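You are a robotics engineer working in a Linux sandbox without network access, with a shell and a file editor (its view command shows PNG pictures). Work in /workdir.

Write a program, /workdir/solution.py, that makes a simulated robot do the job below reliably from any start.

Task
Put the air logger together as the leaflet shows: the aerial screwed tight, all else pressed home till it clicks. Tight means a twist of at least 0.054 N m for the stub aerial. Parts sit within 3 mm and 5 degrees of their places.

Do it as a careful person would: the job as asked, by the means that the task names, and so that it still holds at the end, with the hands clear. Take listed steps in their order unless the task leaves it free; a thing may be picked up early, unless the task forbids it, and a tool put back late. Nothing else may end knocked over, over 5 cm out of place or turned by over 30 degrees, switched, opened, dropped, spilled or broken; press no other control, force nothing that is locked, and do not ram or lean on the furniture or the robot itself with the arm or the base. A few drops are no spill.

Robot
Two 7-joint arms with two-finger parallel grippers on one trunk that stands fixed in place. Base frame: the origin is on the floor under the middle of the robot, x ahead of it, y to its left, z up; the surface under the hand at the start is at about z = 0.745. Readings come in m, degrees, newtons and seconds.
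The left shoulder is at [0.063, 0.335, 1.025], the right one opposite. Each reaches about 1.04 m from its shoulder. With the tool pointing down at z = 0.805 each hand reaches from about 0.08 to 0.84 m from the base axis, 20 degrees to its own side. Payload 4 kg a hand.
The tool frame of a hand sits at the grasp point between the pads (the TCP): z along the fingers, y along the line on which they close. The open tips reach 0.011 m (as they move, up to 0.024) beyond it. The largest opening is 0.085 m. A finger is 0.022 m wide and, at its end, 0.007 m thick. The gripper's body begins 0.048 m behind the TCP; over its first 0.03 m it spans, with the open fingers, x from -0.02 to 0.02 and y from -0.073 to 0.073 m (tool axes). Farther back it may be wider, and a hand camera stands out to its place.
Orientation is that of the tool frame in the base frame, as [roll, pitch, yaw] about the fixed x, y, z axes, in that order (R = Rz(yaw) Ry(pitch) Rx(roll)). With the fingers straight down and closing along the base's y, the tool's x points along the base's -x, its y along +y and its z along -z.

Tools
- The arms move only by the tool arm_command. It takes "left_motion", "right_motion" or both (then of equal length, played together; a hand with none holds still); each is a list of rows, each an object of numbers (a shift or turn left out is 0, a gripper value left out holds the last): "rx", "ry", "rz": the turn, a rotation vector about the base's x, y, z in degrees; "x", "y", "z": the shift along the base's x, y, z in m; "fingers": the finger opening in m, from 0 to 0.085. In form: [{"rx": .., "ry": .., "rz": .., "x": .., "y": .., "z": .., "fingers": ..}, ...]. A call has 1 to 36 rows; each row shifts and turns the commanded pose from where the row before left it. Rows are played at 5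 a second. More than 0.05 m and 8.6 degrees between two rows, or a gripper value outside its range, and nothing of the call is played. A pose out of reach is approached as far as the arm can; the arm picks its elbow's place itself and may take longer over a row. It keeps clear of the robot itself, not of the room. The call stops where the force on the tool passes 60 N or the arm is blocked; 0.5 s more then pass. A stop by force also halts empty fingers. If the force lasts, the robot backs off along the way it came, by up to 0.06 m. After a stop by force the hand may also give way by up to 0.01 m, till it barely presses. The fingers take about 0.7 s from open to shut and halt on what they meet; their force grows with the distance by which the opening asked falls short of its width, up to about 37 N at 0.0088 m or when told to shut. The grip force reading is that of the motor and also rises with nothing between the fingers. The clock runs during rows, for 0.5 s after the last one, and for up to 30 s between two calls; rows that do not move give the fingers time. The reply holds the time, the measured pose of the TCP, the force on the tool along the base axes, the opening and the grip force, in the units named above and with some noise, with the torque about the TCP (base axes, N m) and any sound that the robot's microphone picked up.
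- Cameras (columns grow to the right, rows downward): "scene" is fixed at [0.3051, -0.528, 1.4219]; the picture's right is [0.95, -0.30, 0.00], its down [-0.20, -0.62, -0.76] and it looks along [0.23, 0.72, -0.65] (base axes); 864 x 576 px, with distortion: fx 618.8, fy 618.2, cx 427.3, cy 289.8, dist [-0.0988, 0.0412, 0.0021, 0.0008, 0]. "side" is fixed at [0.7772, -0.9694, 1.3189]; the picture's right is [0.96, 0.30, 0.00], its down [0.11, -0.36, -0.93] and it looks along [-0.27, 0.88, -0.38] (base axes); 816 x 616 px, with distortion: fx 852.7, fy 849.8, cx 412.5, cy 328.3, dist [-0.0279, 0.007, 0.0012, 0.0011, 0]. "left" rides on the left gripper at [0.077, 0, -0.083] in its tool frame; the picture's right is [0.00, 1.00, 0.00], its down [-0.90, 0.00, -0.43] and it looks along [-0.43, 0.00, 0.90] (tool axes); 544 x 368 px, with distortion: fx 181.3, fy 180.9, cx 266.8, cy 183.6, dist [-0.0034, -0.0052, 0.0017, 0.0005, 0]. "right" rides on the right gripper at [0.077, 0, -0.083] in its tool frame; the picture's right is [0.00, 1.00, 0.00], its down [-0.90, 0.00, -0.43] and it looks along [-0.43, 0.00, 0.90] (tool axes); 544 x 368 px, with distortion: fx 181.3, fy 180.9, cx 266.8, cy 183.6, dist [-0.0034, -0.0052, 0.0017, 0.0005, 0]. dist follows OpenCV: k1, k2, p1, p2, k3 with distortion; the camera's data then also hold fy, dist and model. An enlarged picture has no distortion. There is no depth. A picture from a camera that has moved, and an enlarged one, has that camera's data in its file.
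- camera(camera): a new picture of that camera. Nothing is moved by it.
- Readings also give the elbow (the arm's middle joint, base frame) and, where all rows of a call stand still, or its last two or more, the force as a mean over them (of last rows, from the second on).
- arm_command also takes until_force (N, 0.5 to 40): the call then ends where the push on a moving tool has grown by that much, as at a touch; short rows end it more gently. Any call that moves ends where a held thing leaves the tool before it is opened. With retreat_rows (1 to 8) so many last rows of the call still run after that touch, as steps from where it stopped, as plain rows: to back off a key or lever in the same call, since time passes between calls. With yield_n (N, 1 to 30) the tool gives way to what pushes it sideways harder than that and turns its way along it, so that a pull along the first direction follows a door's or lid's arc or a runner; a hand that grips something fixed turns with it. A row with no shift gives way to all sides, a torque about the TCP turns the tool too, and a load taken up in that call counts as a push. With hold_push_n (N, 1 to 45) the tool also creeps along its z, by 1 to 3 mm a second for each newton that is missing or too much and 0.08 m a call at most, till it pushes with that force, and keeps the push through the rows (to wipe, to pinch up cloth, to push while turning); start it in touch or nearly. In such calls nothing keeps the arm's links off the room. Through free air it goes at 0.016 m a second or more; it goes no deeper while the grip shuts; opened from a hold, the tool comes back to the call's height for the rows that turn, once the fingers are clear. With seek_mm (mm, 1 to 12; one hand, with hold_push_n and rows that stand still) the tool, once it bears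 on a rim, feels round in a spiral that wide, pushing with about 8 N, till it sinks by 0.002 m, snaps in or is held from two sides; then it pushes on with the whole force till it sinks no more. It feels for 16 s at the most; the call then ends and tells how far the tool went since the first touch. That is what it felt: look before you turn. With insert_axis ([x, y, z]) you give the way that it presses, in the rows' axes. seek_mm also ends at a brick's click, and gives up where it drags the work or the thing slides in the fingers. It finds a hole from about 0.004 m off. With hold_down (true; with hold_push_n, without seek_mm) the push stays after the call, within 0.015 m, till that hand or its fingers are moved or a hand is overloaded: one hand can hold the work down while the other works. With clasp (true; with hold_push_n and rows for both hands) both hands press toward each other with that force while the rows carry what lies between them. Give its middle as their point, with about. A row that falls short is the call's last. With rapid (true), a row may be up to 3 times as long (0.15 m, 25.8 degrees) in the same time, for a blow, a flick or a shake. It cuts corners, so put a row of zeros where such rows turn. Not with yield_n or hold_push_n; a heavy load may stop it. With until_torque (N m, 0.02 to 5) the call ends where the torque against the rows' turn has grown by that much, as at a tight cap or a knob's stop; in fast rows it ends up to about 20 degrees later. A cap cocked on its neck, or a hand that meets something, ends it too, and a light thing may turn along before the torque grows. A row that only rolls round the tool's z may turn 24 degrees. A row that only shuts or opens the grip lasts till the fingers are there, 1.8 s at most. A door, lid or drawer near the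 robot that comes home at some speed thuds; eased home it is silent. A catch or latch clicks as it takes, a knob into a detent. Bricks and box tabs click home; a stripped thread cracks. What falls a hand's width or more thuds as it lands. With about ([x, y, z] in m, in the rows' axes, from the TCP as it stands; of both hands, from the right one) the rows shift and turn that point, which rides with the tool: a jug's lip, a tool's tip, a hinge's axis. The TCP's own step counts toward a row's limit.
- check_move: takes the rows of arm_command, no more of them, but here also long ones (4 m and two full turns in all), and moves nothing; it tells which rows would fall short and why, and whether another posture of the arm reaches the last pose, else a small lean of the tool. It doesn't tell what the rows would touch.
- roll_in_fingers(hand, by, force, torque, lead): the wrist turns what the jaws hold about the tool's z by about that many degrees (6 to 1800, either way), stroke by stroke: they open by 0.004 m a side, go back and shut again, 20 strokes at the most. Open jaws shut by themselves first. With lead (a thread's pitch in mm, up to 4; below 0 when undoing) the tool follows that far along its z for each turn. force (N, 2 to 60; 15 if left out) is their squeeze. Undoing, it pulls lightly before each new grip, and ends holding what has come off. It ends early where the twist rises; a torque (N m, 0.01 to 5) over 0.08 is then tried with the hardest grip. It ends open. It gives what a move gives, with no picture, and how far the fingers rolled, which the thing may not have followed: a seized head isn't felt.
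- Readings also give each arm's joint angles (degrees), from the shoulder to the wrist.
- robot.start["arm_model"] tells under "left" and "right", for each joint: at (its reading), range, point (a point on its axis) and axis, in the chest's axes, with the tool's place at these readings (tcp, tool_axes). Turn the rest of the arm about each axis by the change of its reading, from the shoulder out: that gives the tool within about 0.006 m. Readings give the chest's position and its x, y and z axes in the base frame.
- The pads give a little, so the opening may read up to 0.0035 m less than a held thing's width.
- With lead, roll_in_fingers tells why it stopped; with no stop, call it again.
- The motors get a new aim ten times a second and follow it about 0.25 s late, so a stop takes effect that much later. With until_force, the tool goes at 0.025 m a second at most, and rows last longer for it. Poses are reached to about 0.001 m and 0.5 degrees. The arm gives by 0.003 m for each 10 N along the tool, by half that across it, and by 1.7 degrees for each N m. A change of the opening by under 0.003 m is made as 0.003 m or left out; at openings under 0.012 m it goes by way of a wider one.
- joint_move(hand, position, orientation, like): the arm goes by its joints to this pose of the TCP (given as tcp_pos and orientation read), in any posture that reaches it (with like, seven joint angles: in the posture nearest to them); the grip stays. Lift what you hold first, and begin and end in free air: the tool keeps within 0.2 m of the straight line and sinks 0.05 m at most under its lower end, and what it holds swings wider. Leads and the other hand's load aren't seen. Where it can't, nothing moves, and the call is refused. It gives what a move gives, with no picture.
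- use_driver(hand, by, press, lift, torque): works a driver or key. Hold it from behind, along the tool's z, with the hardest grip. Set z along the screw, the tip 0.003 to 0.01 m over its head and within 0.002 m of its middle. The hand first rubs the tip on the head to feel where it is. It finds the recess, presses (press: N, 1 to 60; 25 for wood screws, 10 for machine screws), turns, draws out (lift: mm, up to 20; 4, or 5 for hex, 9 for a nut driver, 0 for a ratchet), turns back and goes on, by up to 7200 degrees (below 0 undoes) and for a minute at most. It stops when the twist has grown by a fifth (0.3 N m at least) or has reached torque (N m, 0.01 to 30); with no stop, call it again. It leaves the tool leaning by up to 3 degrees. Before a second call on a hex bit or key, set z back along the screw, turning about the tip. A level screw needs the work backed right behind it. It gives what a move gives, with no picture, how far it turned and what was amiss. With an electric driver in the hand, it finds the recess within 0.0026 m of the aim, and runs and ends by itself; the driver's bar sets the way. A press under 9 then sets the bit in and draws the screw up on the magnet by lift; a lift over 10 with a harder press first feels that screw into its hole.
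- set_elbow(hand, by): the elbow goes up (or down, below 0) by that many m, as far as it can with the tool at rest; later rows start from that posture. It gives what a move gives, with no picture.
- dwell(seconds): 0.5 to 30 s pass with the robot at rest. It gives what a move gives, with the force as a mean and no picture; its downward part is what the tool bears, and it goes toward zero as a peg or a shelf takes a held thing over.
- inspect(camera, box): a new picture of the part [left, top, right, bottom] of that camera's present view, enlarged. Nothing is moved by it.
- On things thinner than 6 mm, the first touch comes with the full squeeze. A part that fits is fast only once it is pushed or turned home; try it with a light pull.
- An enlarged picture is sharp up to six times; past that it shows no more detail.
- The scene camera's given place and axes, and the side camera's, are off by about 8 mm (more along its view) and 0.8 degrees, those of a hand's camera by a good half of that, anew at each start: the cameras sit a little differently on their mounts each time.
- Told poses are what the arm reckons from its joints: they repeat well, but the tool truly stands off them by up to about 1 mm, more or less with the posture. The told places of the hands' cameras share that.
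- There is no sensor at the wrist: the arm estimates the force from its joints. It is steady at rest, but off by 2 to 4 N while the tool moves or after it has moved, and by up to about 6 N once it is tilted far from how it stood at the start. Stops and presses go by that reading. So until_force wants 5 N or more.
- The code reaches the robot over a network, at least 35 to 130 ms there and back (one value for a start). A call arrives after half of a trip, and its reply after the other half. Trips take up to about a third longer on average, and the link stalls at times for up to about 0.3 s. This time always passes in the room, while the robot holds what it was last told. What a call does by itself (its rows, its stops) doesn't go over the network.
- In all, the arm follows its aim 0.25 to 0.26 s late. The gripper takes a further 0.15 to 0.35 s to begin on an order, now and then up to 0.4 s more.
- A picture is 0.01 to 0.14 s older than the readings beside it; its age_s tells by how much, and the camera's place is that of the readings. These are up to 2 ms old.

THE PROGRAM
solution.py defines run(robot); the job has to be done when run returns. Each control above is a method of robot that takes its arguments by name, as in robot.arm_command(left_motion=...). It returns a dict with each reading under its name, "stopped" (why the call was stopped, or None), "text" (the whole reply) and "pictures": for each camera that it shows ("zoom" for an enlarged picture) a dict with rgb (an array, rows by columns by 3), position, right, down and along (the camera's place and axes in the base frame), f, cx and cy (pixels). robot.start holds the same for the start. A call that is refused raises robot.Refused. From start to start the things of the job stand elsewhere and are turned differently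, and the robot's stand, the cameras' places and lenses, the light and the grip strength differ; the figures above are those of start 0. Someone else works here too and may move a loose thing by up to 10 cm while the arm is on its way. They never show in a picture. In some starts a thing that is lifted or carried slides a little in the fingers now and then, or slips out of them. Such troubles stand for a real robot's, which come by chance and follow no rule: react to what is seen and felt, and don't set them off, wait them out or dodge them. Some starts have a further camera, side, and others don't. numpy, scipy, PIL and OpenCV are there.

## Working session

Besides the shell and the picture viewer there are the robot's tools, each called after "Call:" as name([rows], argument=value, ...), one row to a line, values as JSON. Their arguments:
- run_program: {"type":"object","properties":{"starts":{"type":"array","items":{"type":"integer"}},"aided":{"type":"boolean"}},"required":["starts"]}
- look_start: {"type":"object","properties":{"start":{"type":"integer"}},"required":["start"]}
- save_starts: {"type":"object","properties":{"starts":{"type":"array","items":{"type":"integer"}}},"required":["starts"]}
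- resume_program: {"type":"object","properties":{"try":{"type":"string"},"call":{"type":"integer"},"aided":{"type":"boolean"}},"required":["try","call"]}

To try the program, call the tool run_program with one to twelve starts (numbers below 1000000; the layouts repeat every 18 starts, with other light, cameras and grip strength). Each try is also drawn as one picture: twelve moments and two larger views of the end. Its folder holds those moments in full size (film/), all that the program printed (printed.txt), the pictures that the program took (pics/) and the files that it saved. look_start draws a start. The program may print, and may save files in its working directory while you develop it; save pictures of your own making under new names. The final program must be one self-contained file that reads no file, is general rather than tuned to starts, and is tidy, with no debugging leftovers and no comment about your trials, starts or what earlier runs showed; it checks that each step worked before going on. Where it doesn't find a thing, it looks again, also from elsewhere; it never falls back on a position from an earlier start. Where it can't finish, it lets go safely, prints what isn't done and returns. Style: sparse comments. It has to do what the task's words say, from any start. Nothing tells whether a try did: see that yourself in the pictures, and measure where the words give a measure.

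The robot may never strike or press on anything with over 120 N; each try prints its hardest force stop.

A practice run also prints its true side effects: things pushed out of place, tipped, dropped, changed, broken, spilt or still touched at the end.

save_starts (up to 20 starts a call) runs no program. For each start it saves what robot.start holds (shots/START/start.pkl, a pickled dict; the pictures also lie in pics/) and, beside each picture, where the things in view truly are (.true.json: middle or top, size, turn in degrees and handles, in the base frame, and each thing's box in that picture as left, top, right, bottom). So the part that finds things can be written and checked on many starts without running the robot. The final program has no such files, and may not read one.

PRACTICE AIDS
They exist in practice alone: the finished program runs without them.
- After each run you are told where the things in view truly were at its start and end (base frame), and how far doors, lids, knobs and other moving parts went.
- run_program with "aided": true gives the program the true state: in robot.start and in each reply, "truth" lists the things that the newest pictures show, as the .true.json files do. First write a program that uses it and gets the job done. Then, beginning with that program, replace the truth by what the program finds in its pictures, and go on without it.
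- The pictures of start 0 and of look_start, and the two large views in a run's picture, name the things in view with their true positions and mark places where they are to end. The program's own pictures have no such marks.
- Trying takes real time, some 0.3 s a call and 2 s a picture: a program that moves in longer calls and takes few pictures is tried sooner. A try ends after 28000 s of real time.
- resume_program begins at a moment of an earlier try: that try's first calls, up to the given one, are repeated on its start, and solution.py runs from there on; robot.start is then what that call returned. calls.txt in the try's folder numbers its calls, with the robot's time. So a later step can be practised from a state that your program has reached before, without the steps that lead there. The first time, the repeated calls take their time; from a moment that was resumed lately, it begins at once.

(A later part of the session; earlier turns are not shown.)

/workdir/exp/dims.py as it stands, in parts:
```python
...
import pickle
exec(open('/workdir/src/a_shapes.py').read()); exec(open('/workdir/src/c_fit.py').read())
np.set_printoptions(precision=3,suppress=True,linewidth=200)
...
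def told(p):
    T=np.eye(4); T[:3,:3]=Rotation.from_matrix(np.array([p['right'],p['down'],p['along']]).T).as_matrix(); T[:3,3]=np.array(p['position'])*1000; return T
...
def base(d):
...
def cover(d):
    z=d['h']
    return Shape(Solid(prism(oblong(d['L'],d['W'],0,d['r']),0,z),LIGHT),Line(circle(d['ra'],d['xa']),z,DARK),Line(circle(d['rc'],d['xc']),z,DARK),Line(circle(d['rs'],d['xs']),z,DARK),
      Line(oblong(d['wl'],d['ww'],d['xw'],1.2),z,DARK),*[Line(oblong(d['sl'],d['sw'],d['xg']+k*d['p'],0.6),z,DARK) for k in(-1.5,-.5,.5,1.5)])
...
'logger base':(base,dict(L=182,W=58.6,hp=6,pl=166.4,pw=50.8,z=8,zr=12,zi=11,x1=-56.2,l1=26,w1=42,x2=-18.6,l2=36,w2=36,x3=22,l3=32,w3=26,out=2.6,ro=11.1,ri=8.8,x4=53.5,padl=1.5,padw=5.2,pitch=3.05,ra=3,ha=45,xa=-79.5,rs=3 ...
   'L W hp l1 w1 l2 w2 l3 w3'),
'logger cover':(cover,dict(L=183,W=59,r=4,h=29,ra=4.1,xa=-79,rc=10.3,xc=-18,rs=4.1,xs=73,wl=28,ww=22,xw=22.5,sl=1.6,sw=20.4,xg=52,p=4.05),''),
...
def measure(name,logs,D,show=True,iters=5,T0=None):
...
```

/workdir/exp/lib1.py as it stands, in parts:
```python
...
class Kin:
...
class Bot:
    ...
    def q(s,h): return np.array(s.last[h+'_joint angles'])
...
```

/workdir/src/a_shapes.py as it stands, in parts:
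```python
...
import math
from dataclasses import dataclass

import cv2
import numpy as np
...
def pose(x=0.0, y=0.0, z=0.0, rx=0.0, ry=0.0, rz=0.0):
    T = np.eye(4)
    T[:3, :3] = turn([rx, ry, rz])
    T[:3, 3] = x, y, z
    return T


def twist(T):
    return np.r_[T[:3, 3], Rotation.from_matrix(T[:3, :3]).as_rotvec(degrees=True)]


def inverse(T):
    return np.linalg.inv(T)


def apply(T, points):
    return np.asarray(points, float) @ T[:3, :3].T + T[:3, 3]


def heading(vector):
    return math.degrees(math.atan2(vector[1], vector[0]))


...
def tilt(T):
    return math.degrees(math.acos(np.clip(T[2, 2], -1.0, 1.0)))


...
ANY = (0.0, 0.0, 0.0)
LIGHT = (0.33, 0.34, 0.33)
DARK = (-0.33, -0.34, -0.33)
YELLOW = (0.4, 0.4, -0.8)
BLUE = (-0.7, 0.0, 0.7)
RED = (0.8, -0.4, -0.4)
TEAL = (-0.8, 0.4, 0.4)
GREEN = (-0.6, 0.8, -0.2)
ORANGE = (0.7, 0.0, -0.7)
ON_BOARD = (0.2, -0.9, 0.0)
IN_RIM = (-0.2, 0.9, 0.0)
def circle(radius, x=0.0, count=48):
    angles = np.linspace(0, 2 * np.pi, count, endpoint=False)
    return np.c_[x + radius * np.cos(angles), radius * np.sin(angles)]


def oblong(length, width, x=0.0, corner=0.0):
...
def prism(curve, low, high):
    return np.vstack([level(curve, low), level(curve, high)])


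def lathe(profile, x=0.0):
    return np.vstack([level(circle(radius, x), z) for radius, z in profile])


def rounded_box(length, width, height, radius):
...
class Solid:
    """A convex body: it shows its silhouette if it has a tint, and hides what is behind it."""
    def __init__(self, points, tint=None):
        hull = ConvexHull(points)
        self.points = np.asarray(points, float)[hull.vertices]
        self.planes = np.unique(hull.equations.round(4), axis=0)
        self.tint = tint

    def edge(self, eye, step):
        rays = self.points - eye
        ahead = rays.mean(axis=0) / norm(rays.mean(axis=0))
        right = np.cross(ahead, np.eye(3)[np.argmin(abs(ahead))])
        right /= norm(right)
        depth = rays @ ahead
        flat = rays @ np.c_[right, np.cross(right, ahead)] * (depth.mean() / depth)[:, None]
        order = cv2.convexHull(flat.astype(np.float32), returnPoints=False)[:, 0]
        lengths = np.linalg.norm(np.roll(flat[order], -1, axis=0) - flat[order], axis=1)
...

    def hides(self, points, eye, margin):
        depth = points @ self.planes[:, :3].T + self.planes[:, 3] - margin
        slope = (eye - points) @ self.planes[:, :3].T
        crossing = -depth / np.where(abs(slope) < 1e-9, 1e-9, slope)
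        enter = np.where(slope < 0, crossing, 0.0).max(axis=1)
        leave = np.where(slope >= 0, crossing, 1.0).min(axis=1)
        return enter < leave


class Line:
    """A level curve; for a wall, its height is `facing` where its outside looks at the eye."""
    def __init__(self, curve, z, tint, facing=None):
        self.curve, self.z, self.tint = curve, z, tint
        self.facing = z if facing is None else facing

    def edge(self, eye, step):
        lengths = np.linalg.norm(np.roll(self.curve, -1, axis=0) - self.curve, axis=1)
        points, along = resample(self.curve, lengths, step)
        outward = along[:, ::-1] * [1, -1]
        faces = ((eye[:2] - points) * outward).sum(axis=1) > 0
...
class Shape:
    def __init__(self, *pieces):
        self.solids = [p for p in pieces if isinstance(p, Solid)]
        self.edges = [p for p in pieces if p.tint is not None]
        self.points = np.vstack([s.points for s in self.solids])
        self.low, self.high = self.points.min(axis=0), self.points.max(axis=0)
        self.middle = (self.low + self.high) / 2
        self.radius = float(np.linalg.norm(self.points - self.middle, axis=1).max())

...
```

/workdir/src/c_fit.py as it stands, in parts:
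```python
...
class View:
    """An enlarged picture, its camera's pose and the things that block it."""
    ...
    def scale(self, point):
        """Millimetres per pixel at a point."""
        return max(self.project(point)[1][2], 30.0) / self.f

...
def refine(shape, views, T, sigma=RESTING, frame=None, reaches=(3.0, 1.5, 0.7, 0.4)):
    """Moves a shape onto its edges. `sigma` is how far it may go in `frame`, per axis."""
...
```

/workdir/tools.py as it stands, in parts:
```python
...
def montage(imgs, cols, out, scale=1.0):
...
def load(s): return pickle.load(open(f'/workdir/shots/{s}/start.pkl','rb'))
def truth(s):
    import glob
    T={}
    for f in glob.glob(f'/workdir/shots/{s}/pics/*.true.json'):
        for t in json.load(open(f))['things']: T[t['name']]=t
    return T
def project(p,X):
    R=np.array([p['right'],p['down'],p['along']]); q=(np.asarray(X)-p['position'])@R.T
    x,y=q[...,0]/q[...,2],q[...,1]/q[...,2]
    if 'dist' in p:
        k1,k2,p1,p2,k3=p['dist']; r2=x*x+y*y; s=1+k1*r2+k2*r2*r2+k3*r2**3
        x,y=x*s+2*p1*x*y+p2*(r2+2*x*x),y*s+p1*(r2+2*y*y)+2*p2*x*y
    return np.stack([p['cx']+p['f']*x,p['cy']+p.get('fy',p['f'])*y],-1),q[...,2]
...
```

View /workdir/pics/m.png

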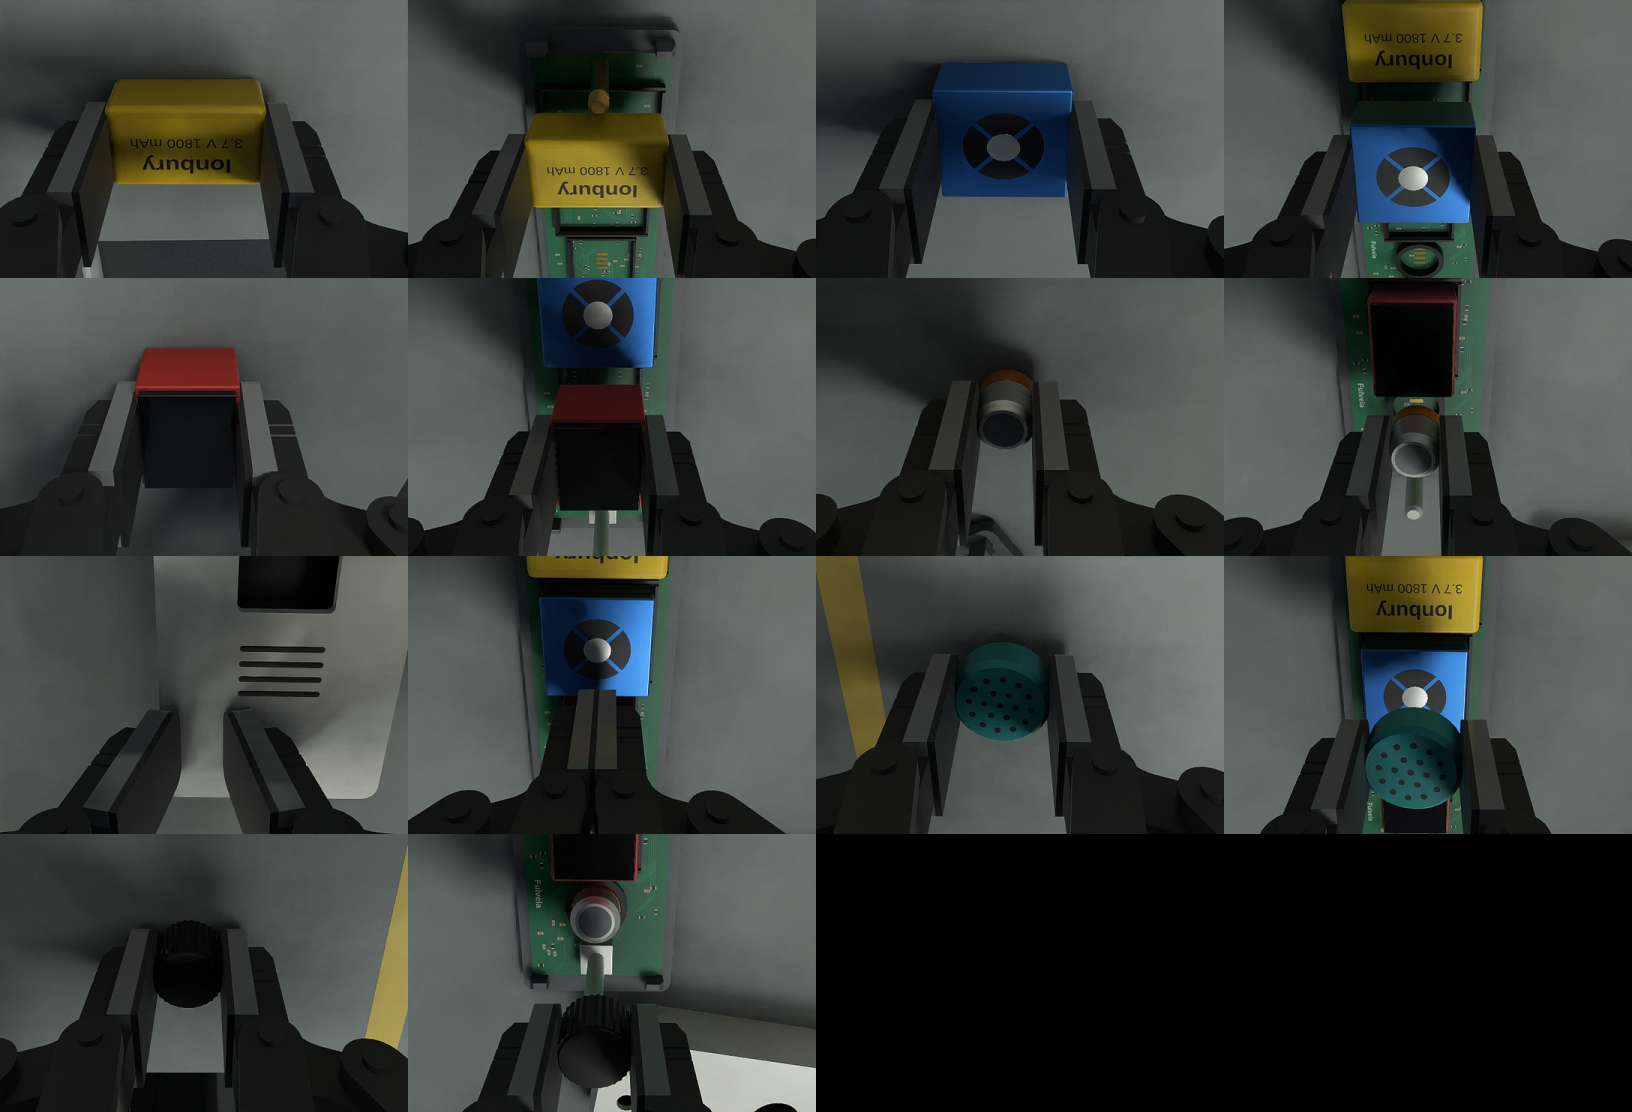

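```bash
cd /workdir && cat > exp/scale.py <<'EOF'
exec(open('/workdir/exp/dims.py').read().split("if __name__")[0])
L=pickle.load(open('runs/005_start0/log.pkl','rb')); d0=pickle.load(open('exp/ba.pkl','rb'))[0]
dc=dict(L=182.96,W=58.99,r=4.1,h=28.8,ra=3.97,xa=-79.25,rc=10.48,xc=-18.3,rs=4.17,xs=73.16,wl=28.3,ww=22.2,xw=22.35,sl=1.49,sw=20,xg=51.82,p=4.07)
db=dict(L=182,W=58.6,hp=6,pl=165.8,pw=50.6,z=8,zr=12.1,zi=11,x1=-55.6,l1=26,w1=42,x2=-18.22,l2=36,w2=36,x3=22.23,l3=32,w3=26,out=2.52,ro=11.11,ri=8.91,x4=53.57,padl=1.55,padw=5.19,pitch=3.03,ra=2.89,ha=41.5,xa=-78.85,rs=3,hs=46.4,xs=72.76,e=11.9,he=15.4,**{'in':0.43})
obs={}
for n,S in (('logger cover',cover(dc)),('logger base',base(db))):
    logs=[l for l in L if l['tag']==n]; t=logs[0]['truth'][n]; T=pose(t['centre'][0]*1000,t['centre'][1]*1000,745,rz=t['yaw'])
    grp={}
    for l in logs: grp.setdefault(tuple(np.round(l['pic']['position'],2)),[]).append(l)
    obs[n]=[]
    for g in grp.values():
        V=[View(l['pic'],told(l['pic'])@pose(*d0)) for l in g]
        f=refine(S,V,T); f=refine(S,V,f.T,sigma=(5,5,5,2,2,2),reaches=(1,.6,.4,.4))
        print(n,len(g),g[0]['read']['left_tcp_pos'],g[0]['read']['left_orientation'],twist(f.T)[:3],tilt(f.T).__round__(2),round(heading(f.T[:3,0]),2),round(f.score,2))
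        obs[n].append((told(g[0]['pic']),inverse(V[0].camera)@f.T))
def res(x):
    out=[]
    for k,n in enumerate(obs):
        T=X0[n]@pose(*x[8+6*k:14+6*k])
        for C,Mx in obs[n]:
            Mx=Mx.copy(); Mx[:3,3]*=1+x[6+k]/100
            out.append(twist(inverse(T)@C@pose(*x[:6])@Mx)/[.25,.25,.3,.15,.1,.08])
    return np.concatenate(out)
X0={n:o[0][0]@pose(*d0)@o[0][1] for n,o in obs.items()}
r=least_squares(res,np.r_[d0,np.zeros(14)]); sd=np.sqrt(np.diag(np.linalg.inv(r.jac.T@r.jac)))
print(r.x[:8],sd[:8],r.fun.std()); print([twist(X0[n]@pose(*r.x[8+6*k:14+6*k])) for k,n in enumerate(obs)])
EOF
python exp/scale.py; cat runs/008_start0/calls.txt | head -30; python - <<'EOF'
import pickle
L=pickle.load(open('/workdir/runs/006_start0/log.pkl','rb'))
for l in L:
    if 'after' in l['tag']: print(l['tag'],l['truth'][l['tag'][:-6]]['centre'],l['truth']['logger base']['centre'],l['truth']['logger base']['yaw'])
EOF
```

```text
logger cover 4 [0.484, 0.0003, 0.8303] [179.9, 0.0, 170.7] [473.316   3.263 744.829] 0.19 -68.22 0.96
logger cover 4 [0.4792, 0.0094, 0.8302] [179.8, -0.1, -129.1] [473.354   3.187 745.118] 0.19 -68.2 0.93
logger cover 4 [0.4702, 0.0109, 0.8303] [-180.0, -0.1, -69.1] [473.299   3.365 745.139] 0.21 -68.18 0.99
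logger cover 4 [0.463, 0.0039, 0.8303] [-179.9, 0.1, -9.2] [473.413   3.406 745.119] 0.22 -68.21 0.95
logger cover 4 [0.4663, -0.0053, 0.8299] [179.9, 0.0, 51.0] [473.375   3.153 745.227] 0.14 -68.23 0.95
logger cover 4 [0.4772, -0.0078, 0.8303] [-179.7, 0.0, 110.8] [473.376   3.216 745.167] 0.16 -68.21 1.0
logger base 4 [0.5562, 0.2211, 0.8303] [180.0, -0.1, -163.4] [547.178 219.515 745.492] 0.12 -149.32 0.8
logger base 4 [0.551, 0.2293, 0.8306] [179.8, -0.1, -103.4] [547.309 219.582 745.598] 0.16 -149.32 0.85
logger base 4 [0.5403, 0.2262, 0.8302] [-179.6, 0.1, -43.6] [547.752 219.435 745.828] 0.2 -149.35 0.84
logger base 4 [0.5389, 0.216, 0.8299] [179.7, 0.0, 16.7] [547.865 219.817 745.817] 0.11 -149.33 0.81
logger base 4 [0.5457, 0.2094, 0.8298] [180.0, 0.1, 76.6] [547.585 219.886 745.647] 0.13 -149.3 0.63
logger base 4 [0.5549, 0.2111, 0.8307] [-179.9, -0.1, 136.3] [547.643 219.962 745.42 ] 0.15 -149.37 0.78
logger base 4 [0.5333, 0.2339, 0.8269] [-179.8, 25.0, 136.7] [547.184 220.043 744.983] 0.15 -149.32 0.85
logger base 4 [0.5282, 0.2133, 0.8277] [-180.0, 25.0, -163.5] [547.453 219.333 745.834] 0.16 -149.27 0.75
[ 4.485  2.262  3.836  0.005  0.036 -0.11  -2.159 -1.723] [ 0.47   0.665 13.012  0.032  0.11   0.195  7.848  7.844] 0.4305288755602323
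[array([473.35 ,   3.238, 745.766,   0.055,   0.184, -68.204]), array([ 547.577,  219.665,  745.531,   -0.066,    0.186, -149.32 ])]
1 6.7 s joint_move
2 14.5 s joint_move
3 16.5 s arm_command
4 16.5 s inspect
5 17.3 s arm_command
6 17.3 s inspect
7 18.7 s arm_command
8 20.1 s arm_command
9 21.4 s arm_command
10 22.8 s arm_command
11 24.9 s arm_command
12 27.5 s arm_command
13 27.6 s inspect
14 29.6 s arm_command
15 29.7 s inspect
16 31.5 s arm_command
17 33.6 s arm_command
18 35.0 s arm_command
19 36.4 s arm_command
20 37.7 s arm_command
21 39.1 s arm_command
22 41.7 s joint_move
23 44.2 s arm_command
24 44.3 s inspect
25 45.0 s arm_command
26 45.1 s inspect
27 46.5 s arm_command
28 47.8 s arm_command
29 49.7 s arm_command
30 51.0 s arm_command
battery pack after [0.593, 0.246, 0.761] [0.546, 0.218, 0.768] -149.0
dust sensor after [0.561, 0.227, 0.761] [0.545, 0.218, 0.768] -149.0
display module after [0.525, 0.206, 0.764] [0.544, 0.217, 0.768] -150.0
gas sensor after [0.501, 0.193, 0.762] [0.547, 0.219, 0.768] -150.0
logger cover after [0.47, 0.072, 0.759] [0.547, 0.219, 0.768] -150.0
inlet cap after [0.567, 0.231, 0.777] [0.547, 0.219, 0.768] -150.0
menu knob after [0.486, 0.182, 0.788] [0.547, 0.218, 0.768] -149.0
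```

```bash
cd /workdir && cat > exp/scale2.py <<'EOF'
exec(open('/workdir/exp/scale.py').read().replace("        print(n,len(g)","        0 and print(n,len(g)").split("r=least_squares")[0])
r=least_squares(lambda x:np.r_[res(x),(x[6]+1.62)*100],np.r_[d0,np.zeros(14)]); print(r.x[:8]); d1=r.x[:6]
print([twist(X0[n]@pose(*r.x[8+6*k:14+6*k])) for k,n in enumerate(obs)])
pickle.dump(d1,open('exp/d1.pkl','wb'))
M['logger base']=(base,dict(L=180,W=58,hp=6,pl=164,pw=50,z=8,zr=12,zi=11,x1=-55,l1=26,w1=42,x2=-18,l2=36,w2=36,x3=22,l3=32,w3=26,out=2.3,ro=10.9,ri=8.8,x4=53,padl=1.5,padw=5.1,pitch=3,ra=2.9,ha=41,xa=-78,rs=3,hs=46,xs=72,e=12,he=15,**{'in':0.3}),'L W hp l1 w1 l2 w2 l3 w3')
ims=[]
for n in M:
    logs=[l for l in L if l['tag']==n]
    if n.startswith('logger'): logs=[l for i,l in enumerate(logs) if i%4]
    im=measure(n,logs,d1); ims+=[im[0],im[-1]]
montage(ims,4,'pics/m.png',0.45)
EOF
time python exp/scale2.py
```

```text
[ 4.51   2.302  2.943  0.005  0.036 -0.109 -1.62  -1.184]
[array([473.351,   3.245, 745.678,   0.055,   0.184, -68.205]), array([ 547.577,  219.668,  745.447,   -0.065,    0.186, -149.321])]
logger base 24 views; median 0.106 pose [ 547.585  219.651  745.247   -0.092    0.198 -149.317] off [0.153 0.121 0.269]
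   pl=163.95(0.08), pw=50.04(0.03), z=8.02(0.05), zr=12.02(0.05), zi=10.94(0.06), x1=-54.99(0.03), x2=-18.01(0.02), x3=21.99(0.02), out=2.32(0.01), ro=10.99(0.01), ri=8.81(0.01), x4=52.98(0.03), padl=1.54(0.01), padw=5.13(0.02), pitch=3.00(0.00), ra=2.86(0.01), ha=41.07(0.10), xa=-77.97(0.05), rs=2.98(0.01), hs=45.97(0.08), xs=71.95(0.04), e=11.81(0.03), he=15.25(0.09), in=0.24(0.01)
logger cover 18 views; median 0.075 pose [473.297   3.24  745.087   0.057   0.181 -68.207] off [0.106 0.175 0.126]
   L=180.50(0.11), W=58.20(0.04), r=4.03(0.07), h=28.47(0.09), ra=3.92(0.02), xa=-78.19(0.06), rc=10.34(0.01), xc=-18.05(0.02), rs=4.12(0.02), xs=72.18(0.05), wl=27.94(0.03), ww=21.90(0.02), xw=22.05(0.02), sl=1.47(0.01), sw=19.76(0.05), xg=51.12(0.03), p=4.01(0.01)
battery pack 6 views; median 0.099 pose [348.075 227.557 745.791   0.13   -0.008  -0.869] off [0.184 0.124 0.138]
   l=25.94(0.04), w=41.84(0.05), h=16.90(0.07), r=1.95(0.07)
dust sensor 4 views; median 0.108 pose [484.758 378.503 745.286   0.119   0.082 -11.191] off [0.041 0.067 0.101]
   l=36.04(0.07), w=36.06(0.07), h=16.27(0.09), r=1.07(0.08), rf=11.01(0.01)
display module 4 views; median 0.114 pose [373.624 337.383 745.77   -0.148  -0.053 -74.792] off [0.183 0.085 0.109]
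   l=32.14(0.07), w=26.34(0.06), h=20.23(0.09), r=1.08(0.10), sl=29.48(0.06), sw=23.36(0.05), H=23.68(0.08)
gas sensor 4 views; median 0.117 pose [ 687.204  234.342  745.477   -0.025    0.148 -110.563] off [0.077 0.093 0.045]
   r=8.46(0.04), h=6.01(0.13), rc=8.22(0.02), hc=13.89(0.20), rt=6.48(0.01), H=18.20(0.11), rm=5.51(0.01)
inlet cap 4 views; median 0.117 pose [ 524.337 -172.915  745.112   -0.064   -0.055 -156.079] off [0.103 0.074 0.13 ]
   r=13.47(0.03), h=6.43(0.38), hc=15.44(0.38), rt=12.00(1.50), H=15.91(1.33)
menu knob 6 views; median 0.287 pose [ 349.065  -63.922  745.887   -0.046    0.044 -156.737] off [0.158 0.154 0.067]
   r=10.00(0.02), hc=14.17(0.11), rt=9.27(0.08), H=15.66(0.10)
stub aerial 4 views; median 0.168 pose [677.241  12.598 751.187   0.173  -0.041  64.402] off [0.119 0.021 0.025]
   r=6.91(0.05), h=11.80(0.45), r1=6.22(0.05), h1=30.45(0.93), r2=4.01(0.04), h2=75.96(0.28), r3=2.50(1.50), H=77.94(1.03)
real	1m12.883s
user	1m20.093s
sys	0m0.773s
```

```bash
cd /workdir && python -c "
import pickle
from tools import *
L=pickle.load(open('runs/005_start0/log.pkl','rb'))
g=lambda im:(255*(im/215.).clip(0,1)**0.6).astype(np.uint8)
B=[l for l in L if l['tag']=='logger base']; D=[l for l in L if l['tag']=='display module']; A=[l for l in L if l['tag']=='stub aerial']; C=[l for l in L if l['tag']=='inlet cap']
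montage([g(l['pic']['rgb']) for l in [B[1],B[3],B[5],B[7],B[25],B[27],D[0],A[0],C[0]]],3,'pics/m.png',1.0)
"
```

```text
(no output)
```

View /workdir/pics/m.png

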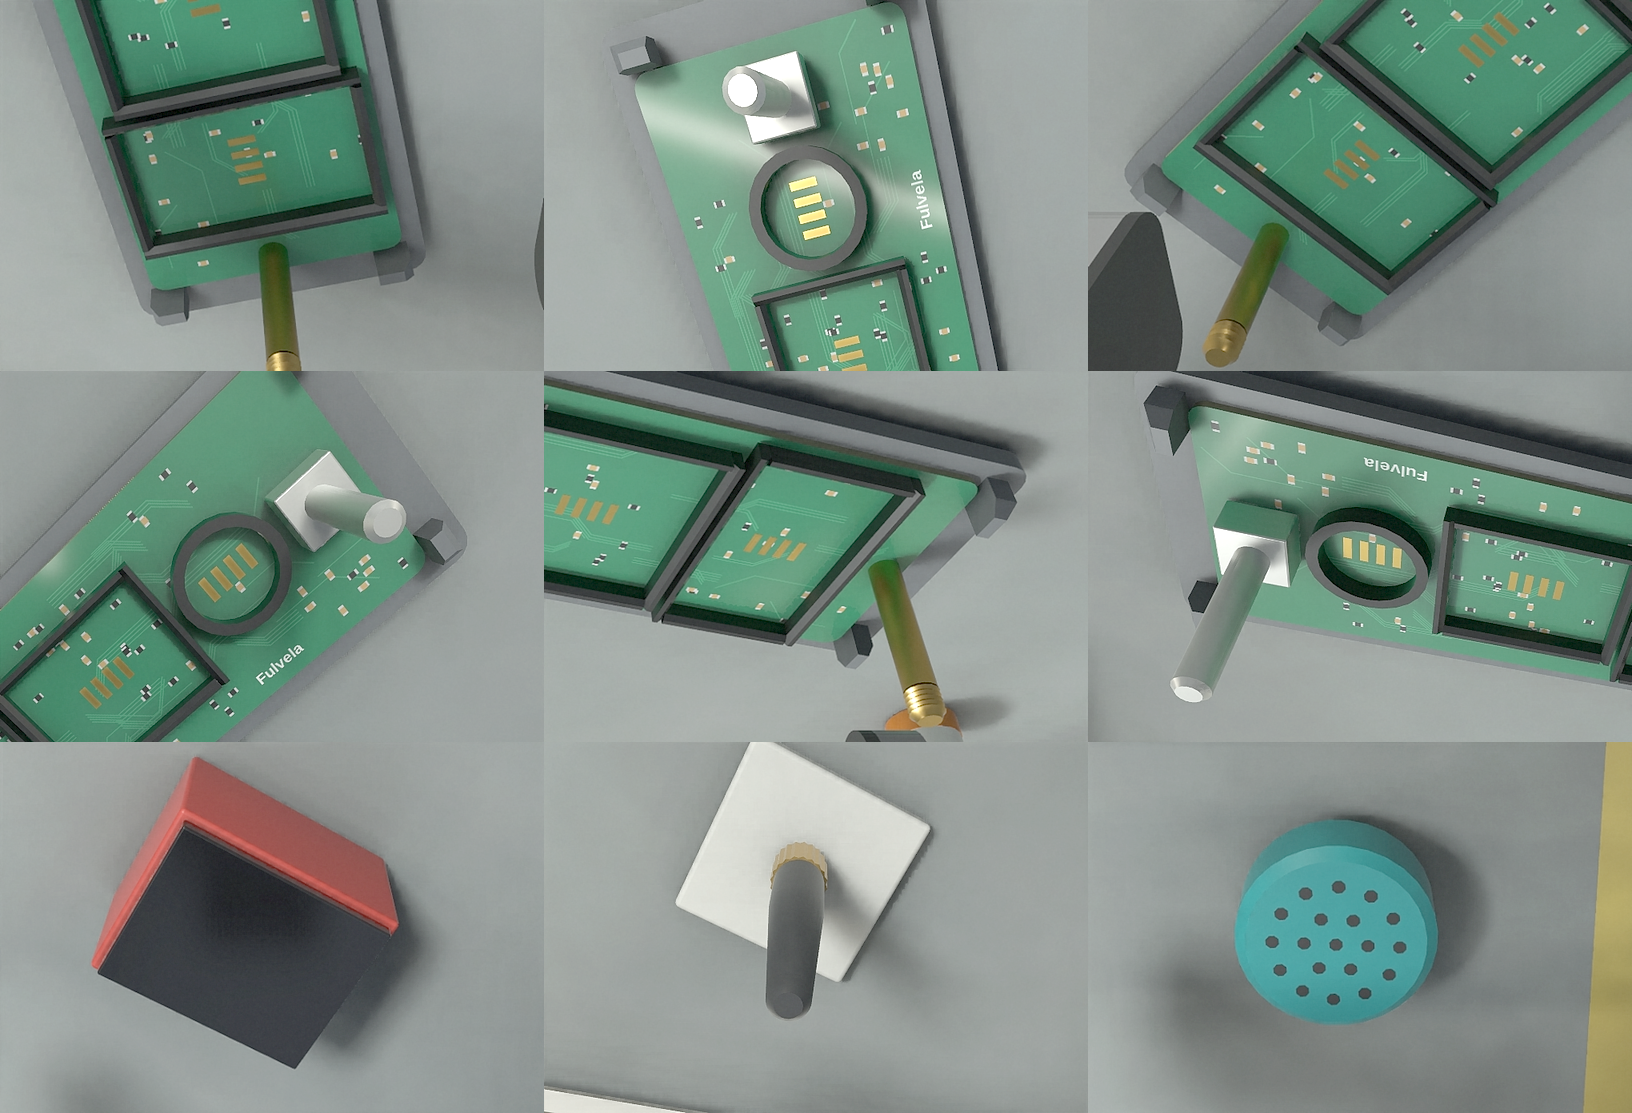

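```bash
cd /workdir && cat > exp/reach.py <<'EOF'
import sys; sys.path.insert(0,'/workdir'); sys.path.insert(0,'/workdir/exp')
from tools import *; from lib1 import *
s=load(0); k=Kin(s,'left'); print(k.range.T); print(k.point*1000); print(k.axis); print(s['left_elbow'], k.tcp)
seat={'battery pack':-55,'dust sensor':-18,'display module':22,'gas sensor':53,'logger cover':0,'inlet cap':-18,'menu knob':72,'stub aerial':-78}
for i in range(18):
    s=load(i); T=truth(i); b=T['logger base']; a=np.radians(b['yaw']); out=[]
    d=lambda p:[int(np.hypot(p[0]-63,p[1]-y)) for y in (335,-335)]
    for n,x in seat.items():
        if n not in T: out.append(n+'?'); continue
        p=d(np.array(T[n]['centre'])*1000); q=d(np.array(b['centre'][:2])*1000+x*np.array([np.cos(a),np.sin(a)]))
        if max(p[0],q[0])>660: out.append(f"{n.split()[0]}{n.split()[1][:2]} L{p[0]},{q[0]} R{p[1]},{q[1]}")
    print(i,np.round(s['left_joint angles']).astype(int),np.round(s['right_joint angles']).astype(int),'elb',int(s['left_elbow'][1]*1000),'maxy',max((int(t['centre'][1]*1000),n[:8]) for n,t in T.items()),out)
EOF
python exp/reach.py; python -c "
import sys; sys.path.insert(0,'.')
from tools import *
montage([load(i)['pictures']['scene']['rgb'] for i in (1,2,4,5,7,10,12,14,16)],3,'pics/m.png',0.62)"
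```

```text
[[-175. -126. -175.    2. -175. -117. -175.]
 [ 175.  126.  175.  145.  175.  117.  175.]]
[[  59.968   330.024   896.4   ]
 [  62.6661  334.7251 1024.8   ]
 [ 153.1839  290.3613 1209.6   ]
 [ 242.1061  234.7968 1392.    ]
 [ 433.8805  298.9736 1341.1   ]
 [ 530.6664  334.3123 1316.4   ]
 [ 530.8664  334.3124 1148.9   ]]
[[ 0.      0.     -1.    ]
 [ 0.4952  0.8688  0.    ]
 [ 0.4155 -0.2368  0.8782]
 [-0.2404  0.9026  0.3572]
 [ 0.9127  0.3354 -0.2334]
 [-0.3448  0.9387  0.0007]
 [ 0.0007  0.001  -1.    ]]
[0.242, 0.2349, 1.3921] [0.531  0.3344 1.0069]
0 [  30   29   48   85  -22   76 -160] [ 42  19  -3  85   1  76 135] elb 234 maxy (378, 'dust sen') ['inletca L686,511 R488,753', 'stubae L693,557 R705,810']
1 [-129  -40  -78  105  -39   86 -122] [ 34  16 -11  82   3  83 135] elb 111 maxy (373, 'dust sen') []
2 [  36   16   67   88  -15   86 -149] [ 10  37 -32  70  19  78 139] elb 265 maxy (423, 'dust sen') []
3 [-36  19 -52  94  15  75 161] [ 42  19  -3  87   1  73 135] elb 412 maxy (335, 'battery ') ['menukn L667,556 R492,649']
4 [ -1  14 -32  87   8  81 149] [-29  30 -67  81  27  87 144] elb 339 maxy (379, 'battery ') ['batterypa L333,664 R786,618', 'dustse L357,688 R594,604', 'displaymo L492,715 R533,591', 'gasse L493,737 R620,583', 'loggerco L482,700 R728,598', 'inletca L575,688 R597,604', 'menukn L373,750 R512,578']
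5 [-130  -37  -71  104  -34   90 -117] [ 47  20   0  76   0  84 134] elb 126 maxy (396, 'dust sen') ['stubae L689,458 R626,569']
6 [-32  22 -57  84  18  84 155] [  5  20 -33  80  11  84 142] elb 417 maxy (335, 'battery ') ['inletca L726,535 R571,708', 'stubae L685,520 R645,752']
7 [  16   17   36   95  -11   71 -158] [   3   28   46   83  -20   78 -137] elb 299 maxy (363, 'logger b') ['loggerco L681,568 R830,899', 'menukn L738,632 R717,918', 'stubae L687,501 R568,885']
8 [   6   10   28   88   -5   83 -157] [ 46  21   0  83   0  75 134] elb 329 maxy (377, 'battery ') []
9 [  33   24   65   89  -22   81 -146] [ 48  21   1  79   0  80 134] elb 244 maxy (398, 'gas sens') []
10 [-130  -39  -76  108  -38   84 -118] [ 45  18   1  80   0  83 136] elb 118 maxy (376, 'dust sen') []
11 [-28  25 -58  82  21  84 151] [ 10  34 -26  74  15  75 144] elb 418 maxy (325, 'display ') []
12 [   9   15   29   82   -7   85 -160] [ 29  29 -12  80   6  72 138] elb 318 maxy (335, 'logger b') []
13 [  21   23   41   92  -16   71 -157] [ 16  21 -22  75   8  86 142] elb 275 maxy (308, 'display ') []
14 [-30  17 -46  86  12  82 163] [ 43  19  -2  81   1  80 134] elb 394 maxy (356, 'battery ') []
15 [ -98  -26  -61  120  -24   76 -133] [  14   30   55   80  -24   82 -138] elb 138 maxy (387, 'dust sen') ['menukn L661,514 R608,624']
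16 [  13   29   54   87  -24   76 -137] [ 20  28 -21  84  10  70 137] elb 289 maxy (454, 'display ') []
17 [   3   14   21   82   -5   84 -162] [ 25  29 -17  81   9  71 137] elb 330 maxy (343, 'display ') []
```

View /workdir/pics/m.png

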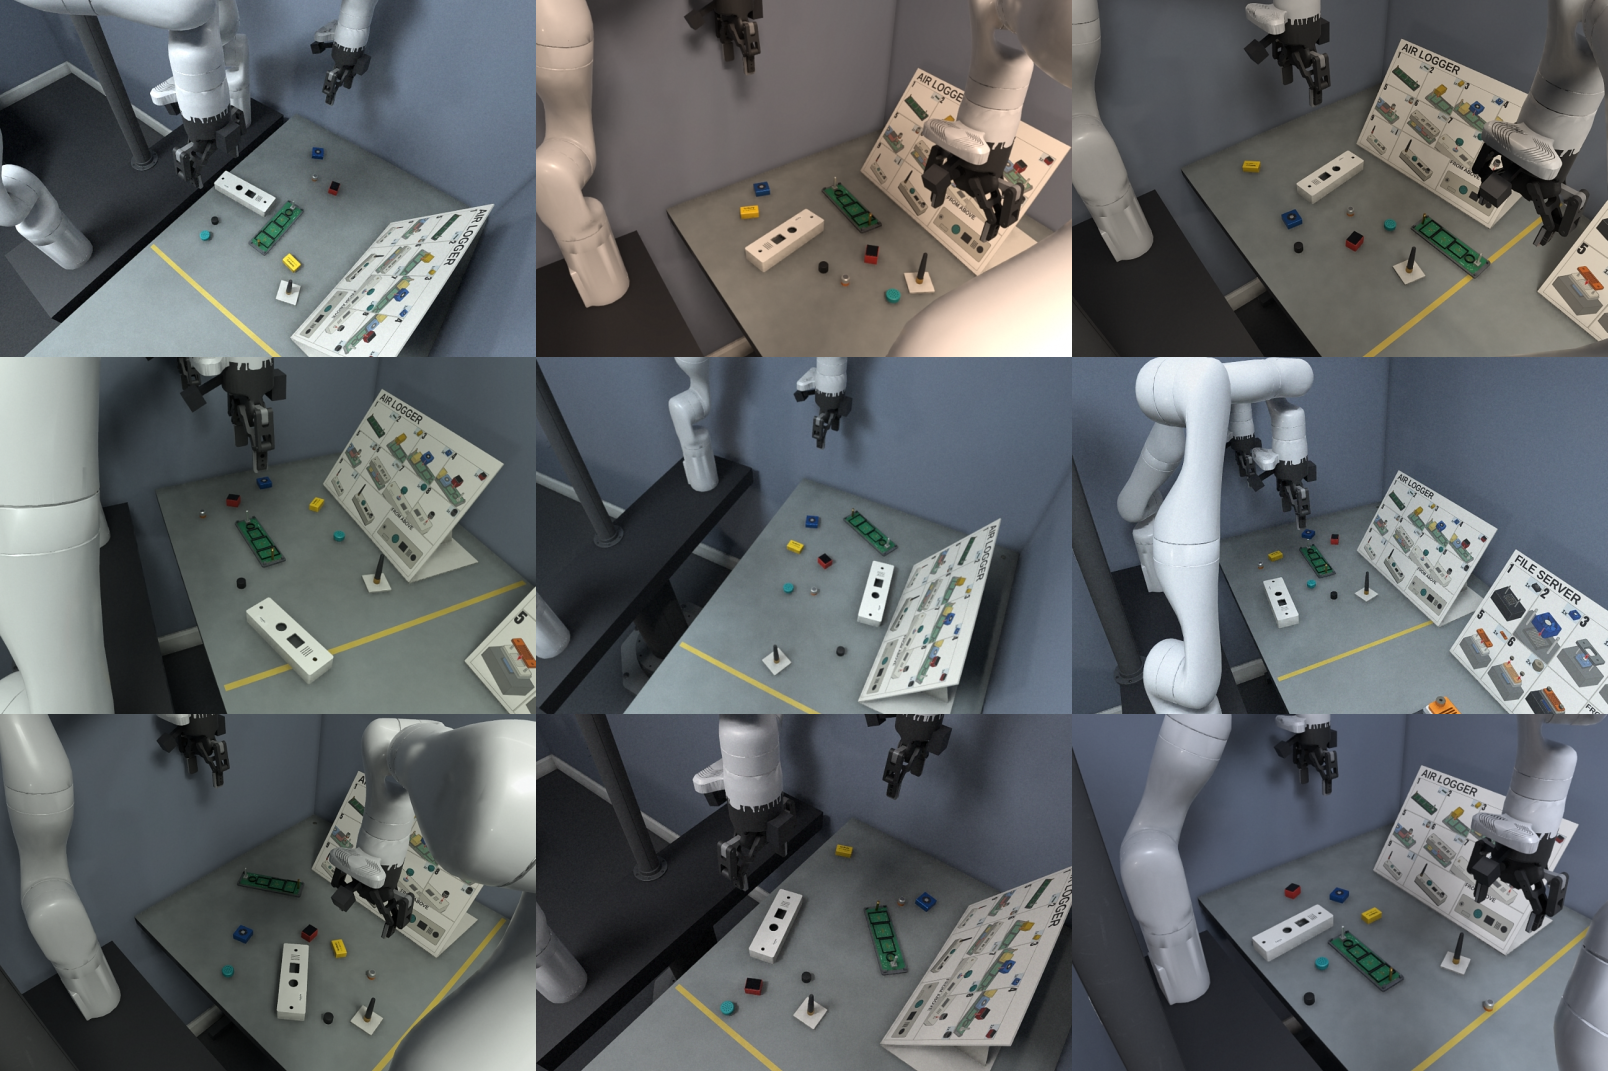

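```bash
cd /workdir && python - <<'EOF'
import re
s=open('src/a_shapes.py').read()
s=s.replace('''        self.tint = tint

    def edge(self, eye, step):
        rays''','''        self.tint = tint

    def moved(self, shift):
        return Solid(self.points + shift, self.tint)

    def distance(self, points):
        return (points @ self.planes[:, :3].T + self.planes[:, 3]).max(axis=1)

    def edge(self, eye, step):
        rays''')
s=s.replace('''        self.facing = z if facing is None else facing

''','''        self.facing = z if facing is None else facing

    def moved(self, shift):
        return Line(self.curve + shift[:2], self.z + shift[2], self.tint, self.facing + shift[2])

''')
s=s.replace('''    def __init__(self, *pieces):
        self.solids''','''    def __init__(self, *pieces):
        self.pieces = pieces
        self.solids''')
s=s.replace('''    def hides(self, points, eye, margin):
        return np.any(''','''    def distance(self, points):
        return np.min([s.distance(points) for s in self.solids], axis=0)

    @cached_property
    def skin(self):
        """Points spread over the surface."""
        ticks = [np.linspace(a, b, 2 + int((b - a) / 4)) for a, b in zip(self.low, self.high)]
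        grid = np.stack(np.meshgrid(*ticks), axis=-1).reshape(-1, 3)
        return grid[abs(self.distance(grid) + 0.5) < 2.0]

    def hides(self, points, eye, margin):
        return np.any(''')
s=s.replace("from dataclasses import dataclass\n","from dataclasses import dataclass\nfrom functools import cached_property, lru_cache\n")
open('src/a_shapes.py','w').write(s)
EOF
cat > src/b_models.py <<'EOF'
# ---------------------------------------------------------------- the kit

@dataclass(eq=False)
class Part:
    name: str
    shape: Shape
    period: float           # the turn after which it looks the same; 0 if round
    seat: tuple = None      # where its foot ends up on the base
    width: float = 0.0      # between the fingers
    tips: float = 0.0       # height of the fingertips over its foot
    entry: float = 0.0      # height over the seat at which it can first touch
    rim: np.ndarray = None  # outside of its socket


def socket(outside, inside, chamfer, x):
    pads = [Line(oblong(1.54, 5.13, x + 3 * k), 8, GOLD) for k in (-1.5, -0.5, 0.5, 1.5)]
    return [Line(outside, 12, ON_BOARD, 8), Line(inside, 8, IN_RIM, 12 - chamfer), *pads]


def box_socket(length, width, x):
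    return socket(oblong(length + 4.6, width + 4.6, x), oblong(length + 0.5, width + 0.5, x), 1, x)


BASE = Part("base", Shape(
    Solid(prism(oblong(180, 58, 0, 4), 0, 6)), Line(oblong(164, 50, 0, 3), 8, GREEN),
    *box_socket(26, 42, -55), *box_socket(36, 36, -18), *box_socket(32, 26, 22),
    *socket(circle(11, 53), circle(8.8, 53), 0, 53),
    Solid(lathe([(2.86, 8), (2.86, 40), (1.9, 41)], -78), ANY),
    Solid(lathe([(3, 8), (3, 45), (2, 46)], 72), ANY),
    Solid(prism(oblong(11.8, 11.8, 72), 8, 15.2), ANY)), 360)
BATTERY = Part("battery", Shape(Solid(rounded_box(26, 42, 17, 2), YELLOW)),
               180, (-55, 0, 8), 42, 7, 4, oblong(30.6, 46.6, -55))
DUST = Part("dust sensor", Shape(
    Solid(rounded_box(36, 36, 16.1, 1), BLUE), Line(circle(11), 16.1, ORANGE)),
    90, (-18, 0, 8), 36, 7, 4, oblong(40.6, 40.6, -18))
DISPLAY = Part("display", Shape(
    Solid(rounded_box(32, 26, 22, 1), RED), Solid(prism(oblong(29.6, 23.6), 22, 23.2), ANY)),
    180, (22, 0, 8), 26, 8, 4, oblong(36.6, 30.6, 22))
GAS = Part("gas sensor", Shape(
    Solid(lathe([(7.9, 0), (8.5, 0.6), (8.5, 6)]), ORANGE), Line(circle(8.2), 6, BLUE),
    Solid(lathe([(8.2, 6), (8.2, 14), (6.5, 18.1)]), ANY),
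    Line(circle(6.5), 18.1, ANY), Line(circle(5.5), 18.1, ANY)),
    0, (53, 0, 8), 16.4, 7, 4, circle(11, 53))
COVER = Part("cover", Shape(
    Solid(prism(oblong(180, 58, 0, 4), 0, 28.2), LIGHT),
    Line(circle(3.9, -78), 28.2, DARK), Line(circle(10.3, -18), 28.2, DARK),
    Line(circle(4.1, 72), 28.2, DARK), Line(oblong(27.9, 21.9, 22, 1.2), 28.2, DARK),
    *[Line(oblong(1.47, 19.7, 51 + 4 * k, 0.6), 28.2, DARK) for k in (-1.5, -0.5, 0.5, 1.5)]),
    360, (0, 0, 6), 58, 8, 40)
CAP = Part("inlet cap", Shape(
    Solid(lathe([(13.5, 6), (13.5, 14.5), (12, 16)]), TEAL),
    Solid(lathe([(9, 0), (10, 1), (10, 6)]), TEAL)), 0, (-18, 0, 28), 27, 7, 6)
KNOB = Part("menu knob", Shape(Solid(lathe([(10, 0), (10, 14.3), (9.2, 15.8)]), DARK)),
            0, (72, 0, 35), 19.6, 3, 11)
AERIAL = Part("aerial", Shape(
    Solid(lathe([(6.9, 0), (6.9, 12)]), ANY),
    Solid(lathe([(6.2, 12), (6.2, 30), (4, 76), (2.5, 78)]), DARK)), 0, (-78, 0, 34), 12.4, 14, 7)
HOLDER = Part("aerial holder", Shape(Solid(rounded_box(50, 50, 6, 1), LIGHT)), 90)

MODULES = [BATTERY, DUST, DISPLAY, GAS]
STEPS = MODULES + [COVER, CAP, KNOB, AERIAL]


@lru_cache(None)
def logger(fitted):
    """The base with these parts on it."""
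    pieces = list(BASE.shape.pieces)
    for part in fitted:
        pieces += [piece.moved(np.array(part.seat)) for piece in part.shape.pieces]
        if part.rim is not None:
            pieces.append(Solid(prism(part.rim, 8, 12)))
    return Shape(*pieces)


# ---------------------------------------------------------------- the hand, in its tool frame

def fingertip(opening):
    """How far the tips reach beyond the TCP; the fingers swing on parallel links."""
    return math.sqrt(57.15 ** 2 - (opening / 2 - 5.5) ** 2) - 32.85


def block(x, y, z):
    return np.array([(a, b, c) for a in x for b in y for c in z], float)


PALM = [Solid(block((-38, 38), (-38, 38), (-62, -140))),
        Solid(block((-66, -30), (-24, 24), (-62, -115))),
        Solid(block((40, 102), (-24, 24), (-92, -190))),
        Solid(np.vstack([block([88], (-24, 24), [-60]), block((58, 102), (-24, 24), [-80])]))]


@lru_cache(None)
def hand_shape(opening, palm=True):
    tip, inner = fingertip(opening), opening / 2
    pad = np.vstack([block((-11, 11), (inner, inner + 7.5), [tip]),
                     block((-11, 11), (inner, inner + 8.5), [tip - 38])])
    finger = np.vstack([block((-9, 9), (inner + 7, inner + 10), [tip - 8]),
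                        block((-13.5, 13.5), (inner + 7, inner + 16), [tip - 28]),
                        block((-13.5, 13.5), (inner + 2, inner + 31), [tip - 48])])
    links = np.vstack([block((-19.5, 19.5), (inner + 1, inner + 24), [tip - 38]),
                       block((-19.5, 19.5), (inner - 2, inner + 31), [tip - 52]),
                       block((-19.5, 19.5), (8, 64 + opening / 10), (-62, -92))])
    sides = [Solid(p * [1, side, 1]) for p in (pad, finger, links) for side in (1, -1)]
    return Shape(*sides, *(PALM if palm else PALM[:2]))


def pointing(position, yaw, lean=0.0):
    """Fingers down, the camera standing out toward `yaw`; a lean lifts the camera."""
    T = pose(*position, rz=yaw) @ pose(ry=-lean)
    return T @ np.diag([1.0, -1.0, -1.0, 1.0])


EOF
sed -i 's/^ON_BOARD = /GOLD = (0.8, -0.3, -0.5)\nON_BOARD = /' src/a_shapes.py
cat > exp/t4.py <<'EOF'
import sys; sys.path.insert(0,'/workdir')
from tools import montage
import pickle
for f in 'a_shapes b_models c_fit'.split(): exec(open(f'/workdir/src/{f}.py').read())
def told(p):
    T=np.eye(4); T[:3,:3]=Rotation.from_matrix(np.array([p['right'],p['down'],p['along']]).T).as_matrix(); T[:3,3]=np.array(p['position'])*1000; return T
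def toolT(r,h='left'):
    T=np.eye(4); T[:3,:3]=Rotation.from_euler('xyz',r[h+'_orientation'],degrees=True).as_matrix(); T[:3,3]=np.array(r[h+'_tcp_pos'])*1000; return T
d1=pickle.load(open('exp/d1.pkl','rb'))
L=pickle.load(open('runs/006_start0/log.pkl','rb'))+pickle.load(open('runs/008_start0/log.pkl','rb'))
ims=[]
for i in (1,4,11,16,24,31,35,38,39):
    l=L[i]; v=View(l['pic'],told(l['pic'])@pose(*d1)); T=toolT(l['read']); im=(255*(l['pic']['rgb']/215.).clip(0,1)**0.6).astype(np.uint8)
    for s in hand_shape(round(l['read']['left_opening']*1000),False).solids:
        uv,loc=v.project(apply(T,s.points)); cv2.polylines(im,[cv2.convexHull(uv[loc[:,2]>5].astype(np.int32))],True,(255,0,255),1)
    ims.append(im)
montage(ims,3,'pics/m.png',1)
EOF
python exp/t4.py
```

```text
(no output)
```

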